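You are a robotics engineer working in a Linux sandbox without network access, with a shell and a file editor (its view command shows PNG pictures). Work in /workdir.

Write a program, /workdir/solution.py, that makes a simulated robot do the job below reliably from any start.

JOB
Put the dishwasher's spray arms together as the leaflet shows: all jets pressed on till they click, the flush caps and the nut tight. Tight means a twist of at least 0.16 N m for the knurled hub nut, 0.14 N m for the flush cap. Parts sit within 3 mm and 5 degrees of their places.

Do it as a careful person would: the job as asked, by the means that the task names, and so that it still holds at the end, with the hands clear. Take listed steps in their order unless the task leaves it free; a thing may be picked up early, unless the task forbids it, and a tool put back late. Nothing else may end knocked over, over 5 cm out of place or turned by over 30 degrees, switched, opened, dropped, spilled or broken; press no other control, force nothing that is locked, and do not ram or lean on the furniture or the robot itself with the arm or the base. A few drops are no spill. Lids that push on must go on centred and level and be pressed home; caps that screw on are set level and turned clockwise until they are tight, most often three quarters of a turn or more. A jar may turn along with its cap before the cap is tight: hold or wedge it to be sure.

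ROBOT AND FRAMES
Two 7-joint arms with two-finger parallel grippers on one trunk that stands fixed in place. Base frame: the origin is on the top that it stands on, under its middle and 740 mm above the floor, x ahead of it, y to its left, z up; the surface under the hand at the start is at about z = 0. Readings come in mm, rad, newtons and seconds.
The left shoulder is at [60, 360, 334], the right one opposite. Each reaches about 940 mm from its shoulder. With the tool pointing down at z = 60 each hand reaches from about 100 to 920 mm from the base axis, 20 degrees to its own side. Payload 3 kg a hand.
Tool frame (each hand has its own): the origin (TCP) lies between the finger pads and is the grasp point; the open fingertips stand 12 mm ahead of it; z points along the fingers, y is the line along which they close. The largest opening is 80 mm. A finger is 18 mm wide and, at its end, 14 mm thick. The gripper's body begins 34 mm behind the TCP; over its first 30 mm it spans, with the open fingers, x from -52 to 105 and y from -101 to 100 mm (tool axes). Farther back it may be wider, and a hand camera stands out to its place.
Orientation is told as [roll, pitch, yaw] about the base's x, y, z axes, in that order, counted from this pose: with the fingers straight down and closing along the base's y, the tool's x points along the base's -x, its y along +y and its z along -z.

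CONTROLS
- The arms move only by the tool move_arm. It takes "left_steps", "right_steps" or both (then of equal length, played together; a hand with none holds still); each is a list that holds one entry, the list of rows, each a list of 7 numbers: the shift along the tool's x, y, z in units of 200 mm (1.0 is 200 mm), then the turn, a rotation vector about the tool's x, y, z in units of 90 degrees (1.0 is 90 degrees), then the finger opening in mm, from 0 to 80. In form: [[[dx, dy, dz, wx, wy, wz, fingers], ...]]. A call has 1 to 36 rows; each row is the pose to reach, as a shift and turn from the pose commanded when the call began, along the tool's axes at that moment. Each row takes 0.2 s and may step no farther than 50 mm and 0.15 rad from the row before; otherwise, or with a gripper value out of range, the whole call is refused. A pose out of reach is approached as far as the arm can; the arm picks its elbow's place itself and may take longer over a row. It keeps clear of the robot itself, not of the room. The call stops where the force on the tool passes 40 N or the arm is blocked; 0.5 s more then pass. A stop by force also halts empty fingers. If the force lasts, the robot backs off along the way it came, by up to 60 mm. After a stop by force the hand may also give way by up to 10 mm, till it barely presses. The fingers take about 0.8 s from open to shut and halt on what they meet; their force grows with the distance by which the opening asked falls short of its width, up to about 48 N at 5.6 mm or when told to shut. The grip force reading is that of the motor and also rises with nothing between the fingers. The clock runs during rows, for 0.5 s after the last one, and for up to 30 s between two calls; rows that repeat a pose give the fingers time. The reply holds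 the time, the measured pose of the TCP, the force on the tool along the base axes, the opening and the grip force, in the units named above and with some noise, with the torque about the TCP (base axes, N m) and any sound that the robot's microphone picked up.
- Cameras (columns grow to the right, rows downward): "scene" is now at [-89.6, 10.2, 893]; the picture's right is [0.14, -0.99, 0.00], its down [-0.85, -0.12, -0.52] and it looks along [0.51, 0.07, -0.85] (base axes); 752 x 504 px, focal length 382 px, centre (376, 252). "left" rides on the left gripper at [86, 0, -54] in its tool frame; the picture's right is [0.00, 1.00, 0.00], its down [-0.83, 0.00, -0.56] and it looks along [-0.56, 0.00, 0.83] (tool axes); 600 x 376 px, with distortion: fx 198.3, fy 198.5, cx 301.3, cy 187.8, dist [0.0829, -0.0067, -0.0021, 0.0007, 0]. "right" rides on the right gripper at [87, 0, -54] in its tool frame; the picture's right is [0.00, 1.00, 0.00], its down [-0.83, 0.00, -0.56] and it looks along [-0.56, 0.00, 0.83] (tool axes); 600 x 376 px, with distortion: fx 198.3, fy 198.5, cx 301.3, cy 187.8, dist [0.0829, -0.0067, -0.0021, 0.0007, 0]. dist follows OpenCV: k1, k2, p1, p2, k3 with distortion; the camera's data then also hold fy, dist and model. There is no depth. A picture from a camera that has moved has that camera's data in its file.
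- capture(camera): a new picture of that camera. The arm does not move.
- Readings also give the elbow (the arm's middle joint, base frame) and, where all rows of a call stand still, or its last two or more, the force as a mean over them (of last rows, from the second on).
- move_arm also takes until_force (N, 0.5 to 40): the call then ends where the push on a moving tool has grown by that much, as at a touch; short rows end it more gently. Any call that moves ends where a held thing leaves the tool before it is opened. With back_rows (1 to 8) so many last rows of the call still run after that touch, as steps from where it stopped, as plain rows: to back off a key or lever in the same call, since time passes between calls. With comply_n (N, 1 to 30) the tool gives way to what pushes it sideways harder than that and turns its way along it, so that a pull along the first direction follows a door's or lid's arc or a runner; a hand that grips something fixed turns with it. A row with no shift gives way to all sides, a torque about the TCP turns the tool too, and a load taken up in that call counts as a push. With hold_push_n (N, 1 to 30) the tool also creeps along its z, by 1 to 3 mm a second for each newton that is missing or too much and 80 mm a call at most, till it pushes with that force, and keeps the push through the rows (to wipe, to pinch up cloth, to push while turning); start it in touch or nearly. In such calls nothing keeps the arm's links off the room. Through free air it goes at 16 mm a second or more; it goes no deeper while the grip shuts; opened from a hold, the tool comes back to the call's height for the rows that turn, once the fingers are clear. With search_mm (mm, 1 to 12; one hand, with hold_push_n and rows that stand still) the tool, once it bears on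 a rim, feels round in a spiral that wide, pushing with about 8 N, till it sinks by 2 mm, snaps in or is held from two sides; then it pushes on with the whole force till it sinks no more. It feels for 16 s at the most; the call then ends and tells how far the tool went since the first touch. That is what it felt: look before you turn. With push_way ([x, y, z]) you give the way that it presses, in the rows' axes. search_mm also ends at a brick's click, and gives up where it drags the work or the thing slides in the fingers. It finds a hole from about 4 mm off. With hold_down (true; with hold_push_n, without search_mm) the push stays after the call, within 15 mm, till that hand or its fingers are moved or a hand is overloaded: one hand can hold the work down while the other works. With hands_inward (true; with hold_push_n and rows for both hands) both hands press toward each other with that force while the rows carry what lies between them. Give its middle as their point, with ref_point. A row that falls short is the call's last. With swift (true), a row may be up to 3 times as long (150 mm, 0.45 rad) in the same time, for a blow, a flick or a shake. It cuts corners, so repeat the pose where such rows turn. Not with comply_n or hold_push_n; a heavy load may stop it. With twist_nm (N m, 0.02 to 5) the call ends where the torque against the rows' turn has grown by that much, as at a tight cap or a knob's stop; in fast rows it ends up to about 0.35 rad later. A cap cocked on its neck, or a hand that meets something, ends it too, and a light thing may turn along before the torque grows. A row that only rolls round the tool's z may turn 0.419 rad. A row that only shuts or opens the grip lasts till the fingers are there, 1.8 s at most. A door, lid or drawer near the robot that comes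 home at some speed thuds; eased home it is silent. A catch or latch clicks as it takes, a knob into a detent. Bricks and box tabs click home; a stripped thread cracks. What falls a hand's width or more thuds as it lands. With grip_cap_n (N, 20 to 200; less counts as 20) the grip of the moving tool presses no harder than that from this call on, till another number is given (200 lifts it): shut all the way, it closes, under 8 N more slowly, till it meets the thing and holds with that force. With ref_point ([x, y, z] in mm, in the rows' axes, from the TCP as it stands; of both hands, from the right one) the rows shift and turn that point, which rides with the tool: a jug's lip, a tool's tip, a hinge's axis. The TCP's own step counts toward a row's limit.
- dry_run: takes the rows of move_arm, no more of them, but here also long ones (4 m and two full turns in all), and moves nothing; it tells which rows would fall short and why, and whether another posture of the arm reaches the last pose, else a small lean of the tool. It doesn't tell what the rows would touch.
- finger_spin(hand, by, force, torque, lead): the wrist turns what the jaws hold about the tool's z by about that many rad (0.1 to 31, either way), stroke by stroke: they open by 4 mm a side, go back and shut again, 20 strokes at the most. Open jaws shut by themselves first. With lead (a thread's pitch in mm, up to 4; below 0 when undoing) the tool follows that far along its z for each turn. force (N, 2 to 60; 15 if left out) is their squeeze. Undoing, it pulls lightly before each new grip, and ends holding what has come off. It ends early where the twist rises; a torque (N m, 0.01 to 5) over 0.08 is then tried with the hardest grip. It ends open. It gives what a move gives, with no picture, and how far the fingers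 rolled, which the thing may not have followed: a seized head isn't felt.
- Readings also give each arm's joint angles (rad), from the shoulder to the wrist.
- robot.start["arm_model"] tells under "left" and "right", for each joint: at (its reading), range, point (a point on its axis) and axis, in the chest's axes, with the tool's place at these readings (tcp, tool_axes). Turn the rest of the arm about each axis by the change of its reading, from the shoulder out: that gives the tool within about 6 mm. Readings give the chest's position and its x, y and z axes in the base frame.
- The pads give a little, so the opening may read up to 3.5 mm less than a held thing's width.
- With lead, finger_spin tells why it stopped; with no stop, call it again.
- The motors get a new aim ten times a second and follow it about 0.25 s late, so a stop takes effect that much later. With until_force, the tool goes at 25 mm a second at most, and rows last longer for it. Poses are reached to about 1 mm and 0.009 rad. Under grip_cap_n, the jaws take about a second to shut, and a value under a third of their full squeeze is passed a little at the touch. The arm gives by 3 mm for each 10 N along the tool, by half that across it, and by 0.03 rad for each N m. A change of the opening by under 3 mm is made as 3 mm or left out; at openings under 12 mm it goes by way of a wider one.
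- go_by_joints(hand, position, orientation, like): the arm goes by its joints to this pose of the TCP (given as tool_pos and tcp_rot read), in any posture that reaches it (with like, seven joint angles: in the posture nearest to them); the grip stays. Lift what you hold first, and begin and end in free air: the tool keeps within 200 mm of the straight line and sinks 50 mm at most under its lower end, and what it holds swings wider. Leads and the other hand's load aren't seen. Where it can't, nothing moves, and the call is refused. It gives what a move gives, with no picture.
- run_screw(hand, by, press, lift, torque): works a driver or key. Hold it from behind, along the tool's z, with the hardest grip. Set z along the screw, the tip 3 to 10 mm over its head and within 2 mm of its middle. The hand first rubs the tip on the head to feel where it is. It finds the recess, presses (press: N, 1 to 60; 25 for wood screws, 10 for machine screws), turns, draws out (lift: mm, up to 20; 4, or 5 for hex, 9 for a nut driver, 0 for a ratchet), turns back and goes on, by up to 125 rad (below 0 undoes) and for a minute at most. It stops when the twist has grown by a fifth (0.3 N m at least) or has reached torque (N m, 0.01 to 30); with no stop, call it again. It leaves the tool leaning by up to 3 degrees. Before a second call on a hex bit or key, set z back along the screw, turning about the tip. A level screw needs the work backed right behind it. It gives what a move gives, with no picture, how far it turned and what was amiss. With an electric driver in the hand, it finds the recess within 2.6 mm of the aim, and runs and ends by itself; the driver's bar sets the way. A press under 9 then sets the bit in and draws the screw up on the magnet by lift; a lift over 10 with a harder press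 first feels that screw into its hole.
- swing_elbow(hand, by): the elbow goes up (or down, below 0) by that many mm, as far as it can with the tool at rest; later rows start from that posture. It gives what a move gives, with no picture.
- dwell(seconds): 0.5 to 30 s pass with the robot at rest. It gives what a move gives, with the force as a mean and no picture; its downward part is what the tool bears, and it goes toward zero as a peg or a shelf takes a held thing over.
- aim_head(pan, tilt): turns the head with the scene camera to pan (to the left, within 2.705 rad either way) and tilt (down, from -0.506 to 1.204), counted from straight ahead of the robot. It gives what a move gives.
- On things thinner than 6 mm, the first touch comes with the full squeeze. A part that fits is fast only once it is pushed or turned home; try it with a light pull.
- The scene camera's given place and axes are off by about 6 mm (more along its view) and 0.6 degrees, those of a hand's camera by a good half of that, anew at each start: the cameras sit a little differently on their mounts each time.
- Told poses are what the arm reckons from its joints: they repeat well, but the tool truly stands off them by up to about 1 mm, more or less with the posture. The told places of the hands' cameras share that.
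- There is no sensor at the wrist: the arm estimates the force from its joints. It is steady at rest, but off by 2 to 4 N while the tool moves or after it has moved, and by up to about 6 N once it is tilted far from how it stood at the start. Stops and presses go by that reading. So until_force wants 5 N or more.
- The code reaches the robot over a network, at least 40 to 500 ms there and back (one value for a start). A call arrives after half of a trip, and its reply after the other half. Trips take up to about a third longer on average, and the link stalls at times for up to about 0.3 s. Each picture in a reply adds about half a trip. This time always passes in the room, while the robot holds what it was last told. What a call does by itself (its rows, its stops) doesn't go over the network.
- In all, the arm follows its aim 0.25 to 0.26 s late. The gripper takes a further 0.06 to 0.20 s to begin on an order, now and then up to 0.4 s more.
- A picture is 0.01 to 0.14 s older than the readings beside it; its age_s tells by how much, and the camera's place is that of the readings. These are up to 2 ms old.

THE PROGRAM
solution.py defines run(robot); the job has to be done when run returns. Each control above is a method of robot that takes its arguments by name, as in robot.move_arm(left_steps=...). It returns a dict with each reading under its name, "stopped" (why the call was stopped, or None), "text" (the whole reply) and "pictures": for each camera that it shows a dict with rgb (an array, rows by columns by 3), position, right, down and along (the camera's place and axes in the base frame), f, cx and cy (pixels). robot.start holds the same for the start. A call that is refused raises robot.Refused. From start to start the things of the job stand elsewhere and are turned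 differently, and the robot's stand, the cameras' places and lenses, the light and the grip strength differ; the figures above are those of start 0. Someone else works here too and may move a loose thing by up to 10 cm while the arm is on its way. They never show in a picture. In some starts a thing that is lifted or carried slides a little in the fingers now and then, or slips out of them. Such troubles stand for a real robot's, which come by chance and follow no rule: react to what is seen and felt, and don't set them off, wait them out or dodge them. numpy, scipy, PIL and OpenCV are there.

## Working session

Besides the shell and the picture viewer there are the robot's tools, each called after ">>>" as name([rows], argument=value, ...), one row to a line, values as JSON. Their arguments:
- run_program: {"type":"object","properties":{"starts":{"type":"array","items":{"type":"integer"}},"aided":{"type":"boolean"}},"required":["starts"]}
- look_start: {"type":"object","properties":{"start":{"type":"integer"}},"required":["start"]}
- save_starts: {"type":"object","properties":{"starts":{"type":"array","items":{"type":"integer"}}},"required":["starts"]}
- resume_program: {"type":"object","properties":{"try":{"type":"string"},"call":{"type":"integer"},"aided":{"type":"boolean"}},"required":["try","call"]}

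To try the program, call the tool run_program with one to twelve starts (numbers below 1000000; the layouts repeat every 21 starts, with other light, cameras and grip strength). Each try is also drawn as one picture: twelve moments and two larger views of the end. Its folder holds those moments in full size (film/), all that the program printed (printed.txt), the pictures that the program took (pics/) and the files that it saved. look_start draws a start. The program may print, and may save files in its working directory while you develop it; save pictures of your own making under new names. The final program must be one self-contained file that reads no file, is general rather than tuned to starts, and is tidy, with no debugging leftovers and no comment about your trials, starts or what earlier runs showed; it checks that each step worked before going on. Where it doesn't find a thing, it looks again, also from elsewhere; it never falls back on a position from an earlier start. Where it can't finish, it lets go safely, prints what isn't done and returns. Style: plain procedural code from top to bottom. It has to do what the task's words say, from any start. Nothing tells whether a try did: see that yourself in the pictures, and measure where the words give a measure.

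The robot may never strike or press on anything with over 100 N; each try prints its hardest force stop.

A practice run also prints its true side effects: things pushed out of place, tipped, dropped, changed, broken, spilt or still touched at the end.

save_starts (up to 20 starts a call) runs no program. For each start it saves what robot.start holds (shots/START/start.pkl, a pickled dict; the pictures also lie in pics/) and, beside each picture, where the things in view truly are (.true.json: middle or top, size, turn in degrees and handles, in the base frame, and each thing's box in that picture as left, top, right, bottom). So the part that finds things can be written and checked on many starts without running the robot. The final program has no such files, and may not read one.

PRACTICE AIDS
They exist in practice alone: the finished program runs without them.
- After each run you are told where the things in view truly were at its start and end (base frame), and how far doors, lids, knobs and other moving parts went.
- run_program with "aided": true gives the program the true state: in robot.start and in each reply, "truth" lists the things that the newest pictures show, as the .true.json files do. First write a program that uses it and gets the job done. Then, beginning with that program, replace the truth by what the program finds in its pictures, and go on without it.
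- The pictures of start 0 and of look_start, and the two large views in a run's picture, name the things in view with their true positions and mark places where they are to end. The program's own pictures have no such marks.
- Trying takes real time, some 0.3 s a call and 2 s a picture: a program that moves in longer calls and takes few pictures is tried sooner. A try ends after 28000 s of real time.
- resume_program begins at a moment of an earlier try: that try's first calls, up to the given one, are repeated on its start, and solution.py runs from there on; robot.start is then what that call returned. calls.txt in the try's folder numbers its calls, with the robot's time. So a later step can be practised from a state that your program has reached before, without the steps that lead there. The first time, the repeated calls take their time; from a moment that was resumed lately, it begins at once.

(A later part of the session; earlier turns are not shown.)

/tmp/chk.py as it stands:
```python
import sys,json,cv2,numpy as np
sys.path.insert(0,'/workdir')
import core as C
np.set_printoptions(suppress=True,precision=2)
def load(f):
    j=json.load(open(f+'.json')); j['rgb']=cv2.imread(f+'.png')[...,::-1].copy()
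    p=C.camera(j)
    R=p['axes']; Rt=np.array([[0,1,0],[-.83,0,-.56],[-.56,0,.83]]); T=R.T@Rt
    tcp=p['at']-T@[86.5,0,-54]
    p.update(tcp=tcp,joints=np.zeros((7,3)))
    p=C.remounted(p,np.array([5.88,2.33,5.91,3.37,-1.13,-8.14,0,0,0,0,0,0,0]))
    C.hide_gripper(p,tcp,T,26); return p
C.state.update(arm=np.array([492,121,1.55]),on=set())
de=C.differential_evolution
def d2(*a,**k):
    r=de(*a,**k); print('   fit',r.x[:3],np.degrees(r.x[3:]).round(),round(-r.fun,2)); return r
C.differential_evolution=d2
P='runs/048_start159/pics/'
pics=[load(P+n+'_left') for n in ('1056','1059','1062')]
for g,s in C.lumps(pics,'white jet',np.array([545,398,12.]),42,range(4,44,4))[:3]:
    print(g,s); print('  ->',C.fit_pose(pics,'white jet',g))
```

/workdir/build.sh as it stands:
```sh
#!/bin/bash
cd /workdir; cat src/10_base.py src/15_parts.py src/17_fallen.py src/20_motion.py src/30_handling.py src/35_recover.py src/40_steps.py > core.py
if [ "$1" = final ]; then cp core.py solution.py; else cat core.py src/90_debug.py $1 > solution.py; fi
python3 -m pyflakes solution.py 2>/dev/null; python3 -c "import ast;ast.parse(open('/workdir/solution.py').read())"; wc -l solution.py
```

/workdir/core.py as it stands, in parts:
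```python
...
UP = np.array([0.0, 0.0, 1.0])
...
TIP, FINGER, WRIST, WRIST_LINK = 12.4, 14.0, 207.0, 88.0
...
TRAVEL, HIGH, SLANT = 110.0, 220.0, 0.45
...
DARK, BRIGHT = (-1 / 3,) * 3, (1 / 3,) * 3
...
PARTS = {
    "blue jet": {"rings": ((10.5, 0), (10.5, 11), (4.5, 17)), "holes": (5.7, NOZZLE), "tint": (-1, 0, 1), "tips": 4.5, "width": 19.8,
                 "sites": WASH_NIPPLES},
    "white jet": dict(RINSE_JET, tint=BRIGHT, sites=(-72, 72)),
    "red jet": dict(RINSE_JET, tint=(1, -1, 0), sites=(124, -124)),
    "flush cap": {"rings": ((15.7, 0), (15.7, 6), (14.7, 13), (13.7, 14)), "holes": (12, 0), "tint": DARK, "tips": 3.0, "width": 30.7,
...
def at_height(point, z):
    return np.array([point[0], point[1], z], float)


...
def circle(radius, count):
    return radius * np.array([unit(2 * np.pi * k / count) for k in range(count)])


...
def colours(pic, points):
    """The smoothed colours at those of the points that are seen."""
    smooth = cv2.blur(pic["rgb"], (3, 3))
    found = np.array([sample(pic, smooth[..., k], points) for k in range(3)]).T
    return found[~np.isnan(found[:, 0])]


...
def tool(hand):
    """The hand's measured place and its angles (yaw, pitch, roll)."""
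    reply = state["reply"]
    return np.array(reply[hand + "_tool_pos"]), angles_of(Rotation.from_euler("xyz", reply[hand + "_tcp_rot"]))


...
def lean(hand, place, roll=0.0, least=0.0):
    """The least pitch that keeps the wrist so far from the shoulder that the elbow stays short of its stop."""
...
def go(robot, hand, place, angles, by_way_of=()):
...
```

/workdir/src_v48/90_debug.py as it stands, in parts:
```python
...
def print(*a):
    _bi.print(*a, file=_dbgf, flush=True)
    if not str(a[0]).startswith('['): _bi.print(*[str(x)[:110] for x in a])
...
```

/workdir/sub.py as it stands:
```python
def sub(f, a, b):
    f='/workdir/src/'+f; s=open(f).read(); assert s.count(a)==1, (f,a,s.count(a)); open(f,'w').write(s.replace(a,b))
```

```bash
cd /workdir && cat >> sub.py <<'E'


def anysub(old, new):
    import glob
    fs = [f for f in glob.glob('/workdir/src/[1-4]*.py') if old in open(f).read()]
    assert len(fs) == 1, (old, fs)
    sub(fs[0].split('/')[-1], old, new)
E
python - <<'E'
from sub import anysub
anysub('''    faint = kind == "white jet" and bottom < 7
    least_outlined, least_score = (0.33, 0.23) if faint else (0.49 if PARTS[kind]["tint"] == BRIGHT else 0.7, 0.28)
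    if outlined < least_outlined or -fit.fun < least_score or bottom > 30 or len(body) < 12:
''','''    faint = 0.33 if kind == "white jet" and bottom < 7 else 0.49
    if outlined < (faint if PARTS[kind]["tint"] == BRIGHT else 0.7) or fit.fun > -0.28 or bottom > 30 or len(body) < 12:
''')
anysub('''def upright(hand, place, yaw=0.0):''','''def raised(hand, place, angles, z):
    """The pose over that one at the height z, pitched further if the elbow needs it there."""
    high = at_height(place, z)
    return high, np.array([angles[0], max(angles[1], lean(hand, high, angles[2])), angles[2]])


def upright(hand, place, yaw=0.0):''')
anysub('''    place, (yaw, pitch, roll) = tool(hand)
    if place[2] < TRAVEL - 20:
        clear, top = at_height(place, max(place[2] + 15, 55)), at_height(place, TRAVEL)
        go(robot, hand, top, upright(hand, top), [(clear, np.array([yaw, max(pitch, lean(hand, clear)), roll]))])
''','''    place, angles = tool(hand)
    if place[2] < TRAVEL - 20:
        top = at_height(place, TRAVEL)
        go(robot, hand, top, upright(hand, top), [raised(hand, place, angles, max(place[2] + 15, 55))])
''')
anysub('''np.array([yaw, lean(hand, foot + TIP * UP, roll), roll]))''','''np.array([yaw, lean(hand, foot + 36 * UP, roll), roll]))''')
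anysub('''        go(robot, hand, at_height(tool(hand)[0], 100), tool(hand)[1])
        go(robot, hand, at_height(place, 100), angles)
''','''        go(robot, hand, *raised(hand, *tool(hand), 100))
        go(robot, hand, *raised(hand, place, angles, 100))
''')
E
./build.sh final; cat >> /tmp/chk.py <<'E'
for m in ([585.03,402.8,11.72],[561.26,403.04,8.04]):
    body=np.concatenate([C.colours(p,np.array(m)+C.circle(5.4,12)) for p in pics])
    print(np.percentile(np.ptp(np.log(body+8),axis=1),[25,50,75,90]), np.ptp(np.log(np.median(body,0)+8)))
E
python /tmp/chk.py; python - <<'E'
import sys; sys.path.insert(0,'/workdir')
import core as C, numpy as np
for z in (12,36,55,100,110): print(z, C.lean('left',np.array([335,366,z])), C.lean('left',np.array([335,366,z]),0.45),C.lean('left',np.array([335,366,z]),-0.45), C.lean('left',np.array([290,360,z])))
E
```

```text
1437 solution.py
[555.5 402.5   4. ] 0.2334595024585724
   fit [561.26 403.04   8.04] [ 84. 147.] 0.23
  -> None
[587. 404.   8.] 0.21021156013011932
   fit [585.03 402.8   11.72] [37. 51.] 0.28
  -> (array([585.03, 402.8 ,  11.72]), array([0.62, 0.46, 0.63]))
[507.5 365.   32. ] 0.12926073372364044
   fit [504.14 360.39  41.67] [17. 73.] 0.18
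  -> None
[0.15 0.16 0.18 0.65] 0.09664011
[0.14 0.15 0.94 1.13] 0.20374155
12 0.06 0.0 0.0 0.3
36 0.12 0.04 0.0 0.34
55 0.16 0.08 0.06 0.36
100 0.18 0.14 0.12 0.4
110 0.2 0.14 0.12 0.4
```

```bash
cd /workdir && ./build.sh rim_exp.py
```

```text
1555 solution.py
```

>>> run_program(starts=[159,154,157], aided=true)

```text
start 159: the program ran to its end; ended at 1001 s after 675 calls; force stops 0; side effects: none; picture: runs/052_start159/film.png
truly, at the start (base frame, mm): wash arm middle [492.0, 120.0, 34.0], turned -91.0 degrees; hub seal middle [361.0, -264.0, 14.0], turned -87.0 degrees; rinse arm middle [469.0, -182.0, 15.0], turned -87.0 degrees; bearing washer middle [415.0, -261.0, 14.0], turned -87.0 degrees; knurled hub nut middle [473.0, -259.0, 11.0], turned -87.0 degrees; blue wash jet middle [325.0, 510.0, 13.0], turned -90.0 degrees; blue wash jet middle [394.0, 459.0, 13.0], turned 30.0 degrees; blue wash jet middle [382.0, 510.0, 13.0], turned -90.0 degrees; blue wash jet middle [576.0, 271.0, 9.0], turned -134.0 degrees; blue wash jet middle [440.0, 510.0, 13.0], turned -90.0 degrees; blue wash jet middle [440.0, 440.0, 13.0], turned -90.0 degrees; flush cap middle [533.0, -256.0, 11.0], turned -87.0 degrees; flush cap middle [591.0, -253.0, 11.0], turned -87.0 degrees; red rinse jet middle [497.0, 510.0, 13.0], turned -90.0 degrees; white rinse jet middle [335.0, 366.0, 9.0], turned 175.0 degrees; white rinse jet middle [555.0, 510.0, 13.0], turned -90.0 degrees
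truly, at the end (base frame, mm): wash arm middle [492.0, 120.0, 34.0], turned -91.0 degrees; hub seal middle [361.0, -264.0, 14.0], turned -87.0 degrees; rinse arm middle [469.0, -182.0, 15.0], turned -87.0 degrees; bearing washer middle [415.0, -261.0, 14.0], turned -87.0 degrees; knurled hub nut middle [473.0, -259.0, 11.0], turned -87.0 degrees; blue wash jet middle [326.0, 506.0, 13.0], turned -91.0 degrees; blue wash jet middle [362.0, 47.0, 9.0], turned -151.0 degrees; blue wash jet middle [362.0, 181.0, 9.0], turned 0.0 degrees; blue wash jet middle [441.0, 505.0, 13.0], turned -91.0 degrees; blue wash jet middle [362.0, 91.0, 9.0], turned 0.0 degrees; flush cap middle [533.0, -256.0, 11.0], turned -87.0 degrees; flush cap middle [591.0, -253.0, 11.0], turned -87.0 degrees; red rinse jet middle [360.0, 136.0, 9.0], turned 3.0 degrees; white rinse jet middle [359.0, 5.0, 9.0], turned 83.0 degrees; white rinse jet middle [364.0, 226.0, 9.0], turned -1.0 degrees; red rinse jet middle [572.0, 399.0, 13.0], turned -157.0 degrees
stand 0: the grip missed the white jet
get 0: the grip missed the white jet
get 1: the grip missed the blue jet
get 3: the grip missed the red jet
get 3: the grip missed the red jet
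get 4: the grip missed the blue jet
get 4: the grip missed the blue jet
The spray arms are assembled.

start 154: the program ran to its end; ended at 671 s after 430 calls; force stops 0; side effects: none; picture: runs/052_start154/film.png
truly, at the start (base frame, mm): wash arm middle [476.0, 122.0, 34.0], turned 89.0 degrees; hub seal middle [328.0, -260.0, 14.0], turned -90.0 degrees; rinse arm middle [440.0, -183.0, 15.0], turned -90.0 degrees; bearing washer middle [382.0, -260.0, 14.0], turned -90.0 degrees; knurled hub nut middle [440.0, -260.0, 11.0], turned -90.0 degrees; blue wash jet middle [325.0, 510.0, 13.0], turned -90.0 degrees; blue wash jet middle [324.0, 365.0, 9.0], turned 174.0 degrees; blue wash jet middle [383.0, 510.0, 13.0], turned -90.0 degrees; blue wash jet middle [397.0, 449.0, 13.0], turned -83.0 degrees; blue wash jet middle [440.0, 510.0, 13.0], turned -90.0 degrees; blue wash jet middle [564.0, 288.0, 9.0], turned 78.0 degrees; flush cap middle [500.0, -260.0, 11.0], turned -90.0 degrees; flush cap middle [558.0, -260.0, 11.0], turned -90.0 degrees; red rinse jet middle [498.0, 510.0, 13.0], turned -90.0 degrees; white rinse jet middle [529.0, 451.0, 13.0], turned -31.0 degrees; white rinse jet middle [555.0, 510.0, 13.0], turned -90.0 degrees
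truly, at the end (base frame, mm): wash arm middle [476.0, 122.0, 34.0], turned 89.0 degrees; hub seal middle [328.0, -260.0, 14.0], turned -90.0 degrees; rinse arm middle [440.0, -183.0, 15.0], turned -90.0 degrees; bearing washer middle [382.0, -260.0, 14.0], turned -90.0 degrees; knurled hub nut middle [440.0, -260.0, 11.0], turned -90.0 degrees; blue wash jet middle [324.0, 511.0, 13.0], turned -90.0 degrees; blue wash jet middle [322.0, 359.0, 9.0], turned 174.0 degrees; blue wash jet middle [345.0, 92.0, 9.0], turned 0.0 degrees; blue wash jet middle [343.0, 46.0, 9.0], turned 98.0 degrees; blue wash jet middle [346.0, 181.0, 9.0], turned 73.0 degrees; blue wash jet middle [564.0, 288.0, 9.0], turned 78.0 degrees; flush cap middle [500.0, -260.0, 11.0], turned -90.0 degrees; flush cap middle [558.0, -260.0, 11.0], turned -90.0 degrees; red rinse jet middle [344.0, 136.0, 9.0], turned 89.0 degrees; white rinse jet middle [342.0, 1.0, 9.0], turned 150.0 degrees; white rinse jet middle [349.0, 226.0, 9.0], turned -10.0 degrees
get 0: the grip missed the white jet
get 1: the grip missed the blue jet
get 3: the grip missed the red jet
get 4: the grip missed the blue jet
The spray arms are assembled.

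start 157: the program ran to its end; ended at 1521 s after 965 calls; force stops 1, the hardest at 40 N; side effects: none; picture: runs/052_start157/film.png
truly, at the start (base frame, mm): wash arm middle [452.0, 120.0, 34.0], turned -85.0 degrees; hub seal middle [363.0, -264.0, 14.0], turned -92.0 degrees; rinse arm middle [477.0, -190.0, 15.0], turned -92.0 degrees; bearing washer middle [416.0, -265.0, 14.0], turned -92.0 degrees; knurled hub nut middle [474.0, -267.0, 11.0], turned -92.0 degrees; blue wash jet middle [325.0, 510.0, 13.0], turned -90.0 degrees; blue wash jet middle [324.0, 367.0, 9.0], turned 30.0 degrees; blue wash jet middle [383.0, 510.0, 13.0], turned -90.0 degrees; blue wash jet middle [369.0, 452.0, 13.0], turned 142.0 degrees; blue wash jet middle [440.0, 510.0, 13.0], turned -90.0 degrees; blue wash jet middle [517.0, 408.0, 13.0], turned 179.0 degrees; flush cap middle [534.0, -269.0, 11.0], turned -92.0 degrees; flush cap middle [592.0, -271.0, 11.0], turned -92.0 degrees; red rinse jet middle [498.0, 510.0, 13.0], turned -90.0 degrees; white rinse jet middle [403.0, 404.0, 13.0], turned -153.0 degrees; white rinse jet middle [555.0, 510.0, 13.0], turned -90.0 degrees
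truly, at the end (base frame, mm): wash arm middle [452.0, 120.0, 34.0], turned -85.0 degrees; hub seal middle [363.0, -264.0, 14.0], turned -92.0 degrees; rinse arm middle [477.0, -190.0, 15.0], turned -92.0 degrees; bearing washer middle [416.0, -265.0, 14.0], turned -92.0 degrees; knurled hub nut middle [474.0, -267.0, 11.0], turned -92.0 degrees; blue wash jet middle [327.0, 511.0, 13.0], turned -90.0 degrees; blue wash jet middle [310.0, 364.0, 9.0], turned 30.0 degrees; blue wash jet middle [326.0, 92.0, 9.0], turned -1.0 degrees; blue wash jet middle [330.0, 46.0, 9.0], turned -137.0 degrees; blue wash jet middle [318.0, 181.0, 9.0], turned 90.0 degrees; blue wash jet middle [518.0, 408.0, 13.0], turned 179.0 degrees; flush cap middle [534.0, -269.0, 11.0], turned -92.0 degrees; flush cap middle [592.0, -271.0, 11.0], turned -92.0 degrees; red rinse jet middle [322.0, 137.0, 9.0], turned 91.0 degrees; white rinse jet middle [335.0, 4.0, 9.0], turned 28.0 degrees; white rinse jet middle [312.0, 226.0, 9.0], turned 0.0 degrees
get 0: the grip missed the white jet
get 1: the grip missed the blue jet
get 1: the fingers find no room beside the blue jet
get 1: the grip missed the blue jet
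get 1: the grip missed the blue jet
get 3: the grip missed the red jet
get 4: the grip missed the blue jet
The spray arms are assembled.
```

```bash
cd /workdir && awk '/===== get 1/,/===== stand 2/' runs/052_start157/dbg.txt | grep -v "^\[.*fit \|locate_arm" | cut -c1-215 | head -70; grep -h "stand .*side" runs/052_start157/dbg.txt
```

```text
[  194.3 #127] ===== get 1 (cpu 6)
[  201.5 #136] closer blue jet [347.49 377.54   0.  ] tri [346.89 377.33   0.68] 0.23
[  205.1 #137] lower  left [347.49 377.54  37.4 ] [0.   0.06 0.  ] -> 0.30 p=[346.7 377.8  37.7] F=[1.4, 0.3, 0.6] Tz=-0.01 w=27.7 gf=0.1
[  209.0 #142] closer blue jet [347.49 377.54   0.  ] tri [346.82 377.39   0.91] 0.2
[  212.4 #144] lower  left [347.49 377.54  16.9 ] [0.   0.06 0.  ] -> 8.20 p=[347.4 378.2  25.1] F=[0.1, -1.0, 0.2] Tz=-0.24 w=27.7 gf=0.1
[  213.2 #145] grasp  left blue jet [347.49 377.54   0.  ] [347.49 377.54  16.9 ] [0.   0.06 0.  ] -> False 
get 1: the grip missed the blue jet
[  227.1 #156] closer blue jet [347.51 377.26   0.  ] tri [347.07 377.19   0.53] 0.17
[  232.8 #159] lower  left [347.51 377.26  35.44] [-0.    0.04  0.  ] -> 0.66 p=[347.7 378.4  36.1] F=[0.7, 0.0, 0.2] Tz=-0.06 w=27.7 gf=0.0
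[  238.6 #164] lower  left [347.51 377.26  16.8 ] [-0.    0.04  0.  ] -> 8.10 p=[347.5 377.5  24.9] F=[0.8, -0.5, 0.1] Tz=-0.22 w=27.7 gf=0.0
[  239.5 #165] grasp  left blue jet [347.51 377.26  -0.1 ] [347.51 377.26  16.8 ] [-0.    0.04  0.  ] 0.35 0.21 -> False 
[  247.4 #168] lower  left [347.51 377.26  35.44] [-1.57  0.04  0.  ] -> 0.55 p=[347.  376.4  36. ] F=[1.0, 0.6, 1.2] Tz=-0.08 w=30.7 gf=0.1
[  254.0 #174] lower  left [347.51 377.26  16.8 ] [-1.57  0.04  0.  ] -> 11.80 p=[347.4 377.3  28.6] F=[0.7, -0.5, 2.7] Tz=0.08 w=31.0 gf=0.1
[  254.9 #175] grasp  left blue jet [347.51 377.26  -0.1 ] [347.51 377.26  16.8 ] [-1.57  0.04  0.  ] 0.35 0.21 -> False 
[  263.8 #178] lower  left [347.51 377.26  35.44] [0.79 0.04 0.  ] -> 0.16 p=[347.4 377.2  35.6] F=[1.1, -0.3, 0.4] Tz=0.03 w=30.7 gf=0.0
[  266.9 #180] lower  left [347.51 377.26  16.8 ] [0.79 0.04 0.  ] -> 7.30 p=[347.4 377.4  24.1] F=[0.3, -1.4, 1.4] Tz=0.09 w=28.1 gf=0.0
[  267.8 #181] grasp  left blue jet [347.51 377.26  -0.1 ] [347.51 377.26  16.8 ] [0.79 0.04 0.  ] 0.35 0.21 -> False 
[  276.1 #184] lower  left [347.51 377.26  35.44] [-0.79  0.04  0.  ] -> -0.65 p=[346.8 377.4  34.8] F=[1.5, 0.2, 1.2] Tz=0.11 w=28.1 gf=0.1
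[  279.7 #187] lower  left [347.51 377.26  16.8 ] [-0.79  0.04  0.  ] -> 11.60 p=[346.7 377.3  28.4] F=[2.3, -0.3, 3.5] Tz=0.19 w=28.1 gf=0.9
[  280.6 #188] grasp  left blue jet [347.51 377.26  -0.1 ] [347.51 377.26  16.8 ] [-0.79  0.04  0.  ] 0.35 0.21 -> False 
[  287.5 #191] lower  left [342.51 377.26  35.44] [-0.    0.04  0.  ] -> 0.05 p=[343.5 377.   35.5] F=[1.8, 0.7, 1.1] Tz=0.05 w=28.1 gf=0.0
[  293.3 #196] lower  left [342.51 377.26  16.8 ] [-0.    0.04  0.  ] -> 8.20 p=[342.7 377.3  25. ] F=[1.0, 0.0, 1.2] Tz=0.02 w=28.1 gf=0.6
[  294.2 #197] grasp  left blue jet [347.51 377.26  -0.1 ] [342.51 377.26  16.8 ] [-0.    0.04  0.  ] 0.35 0.21 -> False 
[  302.5 #200] lower  left [347.51 382.26  35.44] [-1.57  0.04  0.  ] -> -0.15 p=[346.9 382.8  35.3] F=[1.1, 0.6, 1.5] Tz=0.02 w=28.1 gf=0.0
[  309.0 #206] lower  left [347.51 382.26  16.8 ] [-1.57  0.04  0.  ] -> 9.10 p=[347.2 383.   25.9] F=[1.9, -0.5, 0.7] Tz=0.03 w=28.1 gf=0.0
[  309.9 #207] grasp  left blue jet [347.51 377.26  -0.1 ] [347.51 382.26  16.8 ] [-1.57  0.04  0.  ] 0.35 0.21 -> False 
[  319.1 #210] lower  left [343.97 373.72  35.44] [0.79 0.04 0.  ] -> -0.24 p=[343.8 373.9  35.2] F=[1.2, 0.0, 1.1] Tz=0.08 w=28.1 gf=0.1
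[  322.3 #212] lower  left [343.97 373.72  16.8 ] [0.79 0.04 0.  ] -> 7.30 p=[344.  373.8  24.1] F=[0.7, -1.1, 2.3] Tz=-0.03 w=28.1 gf=0.3
[  323.2 #213] grasp  left blue jet [347.51 377.26  -0.1 ] [343.97 373.72  16.8 ] [0.79 0.04 0.  ] 0.35 0.21 -> False 
[  332.4 #216] lower  left [343.97 380.79  35.44] [-0.79  0.04  0.  ] -> -0.34 p=[344.3 380.5  35.1] F=[0.2, 0.4, 1.5] Tz=-0.11 w=28.1 gf=0.0
[  337.6 #221] EVENT {'stopped': 'stopped in row 5 (left hand): the force on the tool passed its limit at 40 N (the readings are from after the stop); the commanded pose is now the measured one'} [344.5, 381.4, 28.1
[  338.7 #222] lower  left [343.97 380.79  16.8 ] [-0.79  0.04  0.  ] -> 11.40 p=[343.8 380.9  28.2] F=[0.5, -0.4, 4.3] Tz=0.11 w=28.1 gf=0.3
[  339.6 #223] grasp  left blue jet [347.51 377.26  -0.1 ] [343.97 380.79  16.8 ] [-0.79  0.04  0.  ] 0.35 0.21 -> False 
[  347.1 #226] lower  left [352.51 377.26  35.44] [-0.    0.04  0.  ] -> 0.55 p=[352.5 376.8  36. ] F=[2.8, -0.5, 0.6] Tz=0.07 w=28.1 gf=0.0
[  352.8 #231] lower  left [352.51 377.26  16.8 ] [-0.    0.04  0.  ] -> 7.50 p=[352.4 377.4  24.3] F=[2.0, 0.6, 2.3] Tz=0.04 w=28.1 gf=0.0
[  353.7 #232] grasp  left blue jet [347.51 377.26  -0.1 ] [352.51 377.26  16.8 ] [-0.    0.04  0.  ] 0.35 0.21 -> False 
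[  362.1 #235] lower  left [347.51 372.26  35.44] [-1.57  0.04  0.  ] -> -0.34 p=[347.  372.1  35.1] F=[0.9, -0.4, 1.4] Tz=0.15 w=28.1 gf=0.1
[  368.6 #241] lower  left [347.51 372.26  16.8 ] [-1.57  0.04  0.  ] -> 11.30 p=[346.2 372.   28.1] F=[-0.2, 0.3, 6.8] Tz=0.05 w=28.4 gf=1.0
[  369.5 #242] grasp  left blue jet [347.51 377.26  -0.1 ] [347.51 372.26  16.8 ] [-1.57  0.04  0.  ] 0.35 0.21 -> False 
[  379.4 #245] lower  left [351.04 380.79  35.44] [0.79 0.04 0.  ] -> -0.45 p=[350.7 380.1  35. ] F=[1.2, -1.0, 1.1] Tz=0.02 w=28.1 gf=0.1
[  386.1 #251] lower  left [351.04 380.79  16.8 ] [0.79 0.04 0.  ] -> 7.10 p=[351.1 380.7  23.9] F=[1.4, -1.0, 2.6] Tz=-0.01 w=28.1 gf=0.0
[  386.9 #252] grasp  left blue jet [347.51 377.26  -0.1 ] [351.04 380.79  16.8 ] [0.79 0.04 0.  ] 0.35 0.21 -> False 
[  395.0 #255] lower  left [351.04 373.72  35.44] [-0.79  0.04  0.  ] -> 0.05 p=[351.2 374.1  35.5] F=[2.0, 0.4, 0.5] Tz=0.13 w=28.1 gf=0.2
[  399.1 #258] lower  left [351.04 373.72  16.8 ] [-0.79  0.04  0.  ] -> 7.80 p=[351.2 374.   24.6] F=[1.9, -0.5, 2.3] Tz=-0.05 w=28.1 gf=0.2
[  399.9 #259] grasp  left blue jet [347.51 377.26  -0.1 ] [351.04 373.72  16.8 ] [-0.79  0.04  0.  ] 0.35 0.21 -> False 
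get 1: the fingers find no room beside the blue jet
[  406.0 #262] JOINTS left [-0.838, -0.937, 0.916, 2.93, 0.801, 1.093, -0.642] -> [-0.045, -0.653, -0.002, 2.99, -0.007, 0.822, -0.04] [351.3, 374.2, 219.6] None
[  416.4 #272] closer blue jet [347.5  377.18   0.  ] tri [346.78 377.2    0.95] 0.29
[  420.0 #273] lower  left [347.5  377.18  37.4 ] [0.   0.06 0.  ] -> 0.70 p=[347.9 377.   38.1] F=[1.6, -0.4, 0.6] Tz=0.12 w=28.1 gf=0.0
[  422.1 #276] closer blue jet [347.5  377.18   0.  ] tri [346.61 377.29   1.41] 0.32
[  425.8 #278] lower  left [347.5  377.18  16.9 ] [0.   0.06 0.  ] -> 8.00 p=[347.6 377.2  24.9] F=[0.6, 0.5, 1.1] Tz=0.26 w=28.1 gf=0.1
[  426.7 #279] grasp  left blue jet [347.5  377.18   0.  ] [347.5  377.18  16.9 ] [0.   0.06 0.  ] -> False 
get 1: the grip missed the blue jet
[  521.0 #354] examine  left blue jet [440.5 513.   12. ] -> (([441.2  510.84  13.74],[0. 0. 1.])) TRUE [([383.0, 511.0, 13.0], 0), ([441.0, 510.0, 13.0], 0)]
[  541.6 #363] examine  left blue jet [327. 513.  12.] -> (([326.13 511.03  14.01],[0. 0. 1.])) TRUE [([326.0, 511.0, 13.0], 0), ([383.0, 511.0, 13.0], 0)]
[  562.1 #372] examine  left blue jet [318. 366.  12.] -> (([317.47 366.58  10.65],[0. 0. 1.]),([346.88 377.41  10.04],[0. 0. 1.])) TRUE [([317.0, 366.0, 9.0], 0), ([347.0, 377.0, 9.0], 0)]
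[  582.1 #381] examine  left blue jet [385.5 511.5  12. ] -> (([383.61 511.04  14.2 ],[0. 0. 1.])) TRUE [([326.0, 511.0, 13.0], 0), ([383.0, 511.0, 13.0], 0), ([441.0, 510.0, 13.0], 0)]
[  601.1 #390] examine  left blue jet [518.5 409.5  12. ] -> (([518.38 409.68  12.36],[0. 0. 1.])) TRUE [([518.0, 408.0, 13.0], 0)]
[  601.1 #390] recover  left blue jet -> [346.88 377.41  10.04] 
[  615.1 #399] closer blue jet [347.29 377.45   0.  ] tri [347.63 377.38  -1.  ] 0.27
[  620.8 #402] lower  left [347.29 377.45  35.44] [-0.    0.06  0.  ] -> 0.05 p=[347.4 377.3  35.5] F=[0.9, -0.1, 0.6] Tz=0.1 w=28.1 gf=0.0
[  623.9 #404] lower  left [347.29 377.45  16.8 ] [-0.    0.06  0.  ] -> 8.10 p=[347.2 377.3  24.9] F=[1.9, -1.0, 1.5] Tz=0.05 w=28.1 gf=0.1
[  624.8 #405] grasp  left blue jet [347.29 377.45  -0.1 ] [347.29 377.45  16.8 ] [-0.    0.06  0.  ] 0.35 0.21 -> False 
[  632.8 #408] lower  left [347.29 377.45  35.44] [-1.57  0.06  0.  ] -> -0.15 p=[346.9 377.2  35.3] F=[0.3, -1.0, 1.9] Tz=0.03 w=31.0 gf=0.0
[  638.4 #413] lower  left [347.29 377.45  16.8 ] [-1.57  0.06  0.  ] -> 10.90 p=[347.1 377.5  27.7] F=[1.6, -1.1, 2.4] Tz=0.05 w=31.0 gf=0.0
[  639.2 #414] grasp  left blue jet [347.29 377.45  -0.1 ] [347.29 377.45  16.8 ] [-1.57  0.06  0.  ] 0.35 0.21 -> False 
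[  648.2 #417] lower  left [347.29 377.45  35.44] [0.79 0.06 0.  ] -> 0.05 p=[347.2 377.5  35.5] F=[0.9, -0.4, 0.1] Tz=0.07 w=28.1 gf=0.1
[  651.4 #419] lower  left [347.29 377.45  16.8 ] [0.79 0.06 0.  ] -> 7.30 p=[347.2 377.6  24.1] F=[-0.5, -0.1, 2.0] Tz=0.05 w=28.1 gf=0.1
[  652.3 #420] grasp  left blue jet [347.29 377.45  -0.1 ] [347.29 377.45  16.8 ] [0.79 0.06 0.  ] 0.35 0.21 -> False 
[  660.6 #423] lower  left [347.29 377.45  35.44] [-0.79  0.06  0.  ] -> 0.35 p=[346.9 377.5  35.8] F=[1.7, 1.0, 0.2] Tz=0.16 w=28.1 gf=0.0
[ stand white jet outside 3.3 [367.22 376.67   0.  ]
[ stand blue jet outside 0.6 [349.22 377.89   0.  ]
[ stand blue jet inside 4.0 [355.92 406.52   4.  ]
[ stand red jet outside 3.8 [352.25 376.23   0.  ]
[ stand blue jet outside 1.8 [376.83 376.71   0.  ]
[ stand white jet inside 3.9 [353.63 404.89   4.  ]
```

```bash
cd /workdir && ./build.sh final && awk 'length>140' solution.py | wc -l; cp solution.py final_v53.py; rm -rf src_v53; cp -r src src_v53; grep -n "truth\|open(\|dbg\|DBG" solution.py; diff final_v46.py solution.py | grep '^>' | head -80
```

```text
1437 solution.py
0
> RINSE_JET = {"rings": ((9, 0), (9, 11), (4.5, 17)), "holes": (5.7, NOZZLE), "tips": 4.5, "width": 17.3}
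>     "blue jet": {"rings": ((10.5, 0), (10.5, 11), (4.5, 17)), "holes": (5.7, NOZZLE), "tint": (-1, 0, 1), "tips": 4.5, "width": 19.8,
>     "flush cap": {"rings": ((15.7, 0), (15.7, 6), (14.7, 13), (13.7, 14)), "holes": (12, 0), "tint": DARK, "tips": 3.0, "width": 30.7,
>     "hub seal": {"rings": ((17.6, 0), (17.6, 4)), "holes": (8.4, 8.4), "tint": DARK, "tips": 0.0, "width": 33.8, "sites": (0,)},
>     "washer": {"rings": ((15, 0), (15, 4)), "holes": (8, 8), "tint": BRIGHT, "tips": 0.0, "width": 29.0, "sites": (0,)},
>     "hub nut": {"rings": ((13, 0), (16.2, 6.5), (16.2, 14)), "holes": (4.2, 4.2), "tint": (0.5, 0.5, -1), "tips": 4.0, "width": 33.1,
> def spot_wash_arm(pic, near=0.0, within=500.0):
>     """The rough pose of the wash arm, a dark tapered bar with a darker hub, whose y is within that much of near."""
>         score[abs(places[..., 1] - near) > within] = -1
> def raised(hand, place, angles, z):
>     """The pose over that one at the height z, pitched further if the elbow needs it there."""
>     high = at_height(place, z)
>     return high, np.array([angles[0], max(angles[1], lean(hand, high, angles[2])), angles[2]])
> 
> 
>     state["bumps"] += bool(state["reply"]["stopped"])
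>     place, angles = tool(hand)
>         top = at_height(place, TRAVEL)
>         go(robot, hand, top, upright(hand, top), [raised(hand, place, angles, max(place[2] + 15, 55))])
>     state["arm"] = spot_wash_arm(camera(robot.capture(camera="scene")["pictures"]["scene"]), state["table y"], 150)
> def grasp(robot, hand, kind, foot, place, angles, narrowest=0.7, taller=0.0, widths=None):
>     They may shut to the share narrowest of its usual width, but stay hardly wider, since a tray's rim adds little to it.
>     widths gives other limits; taller is what a tilt adds to its height.
>     (radius, height), usual = size_of(kind), PARTS[kind]["width"]
>     least, most = widths or (narrowest * usual, usual + 1.2)
>     if not least < opening(hand) < most:
>     tips, height = foot + PARTS[kind]["tips"] * UP, size_of(kind)[1]
>     grips = [(tips + aside * unit(yaw) - TIP * attitude(roll=roll)[:, 2], np.array([yaw, lean(hand, foot + 36 * UP, roll), roll]))
>         go(robot, hand, *raised(hand, *tool(hand), 100))
>         go(robot, hand, *raised(hand, place, angles, 100))
>             if grasp(robot, hand, kind, foot, place, angles, 0.7 if height < 6 else 0.35, 2 * (middle[2] - foot[2]) - height):
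>         finder, state["last seen"][kind] = hand_for(found, hand), found
>         if grasp(robot, hand, kind, tips - 2 * UP, tips + TIP * UP, angles, widths=(18, 25)):
> def is_seated(robot, hand, top):
>     """Feels whether a part's top is at that place. One that hangs on its pin is touched again, since a touch can free it."""
>     for _ in range(3):
>         excess = feel_top(robot, hand, top, 22)
>         lift(robot, hand)
>         if excess < 1.8:
>             break
>     return abs(excess) < 1.8
> 
> 
>     if beside or not is_seated(robot, hand, along_arm(state["arm"], s, rest + height)):
>     """Does a step and tells whether it got done.
> 
>     It starts afresh after each setback, unless the hands keep bumping into things. After three setbacks any part may have fallen.
>     """
>     state["bumps"] = 0
>         if state["bumps"] > 4:
>             break
```

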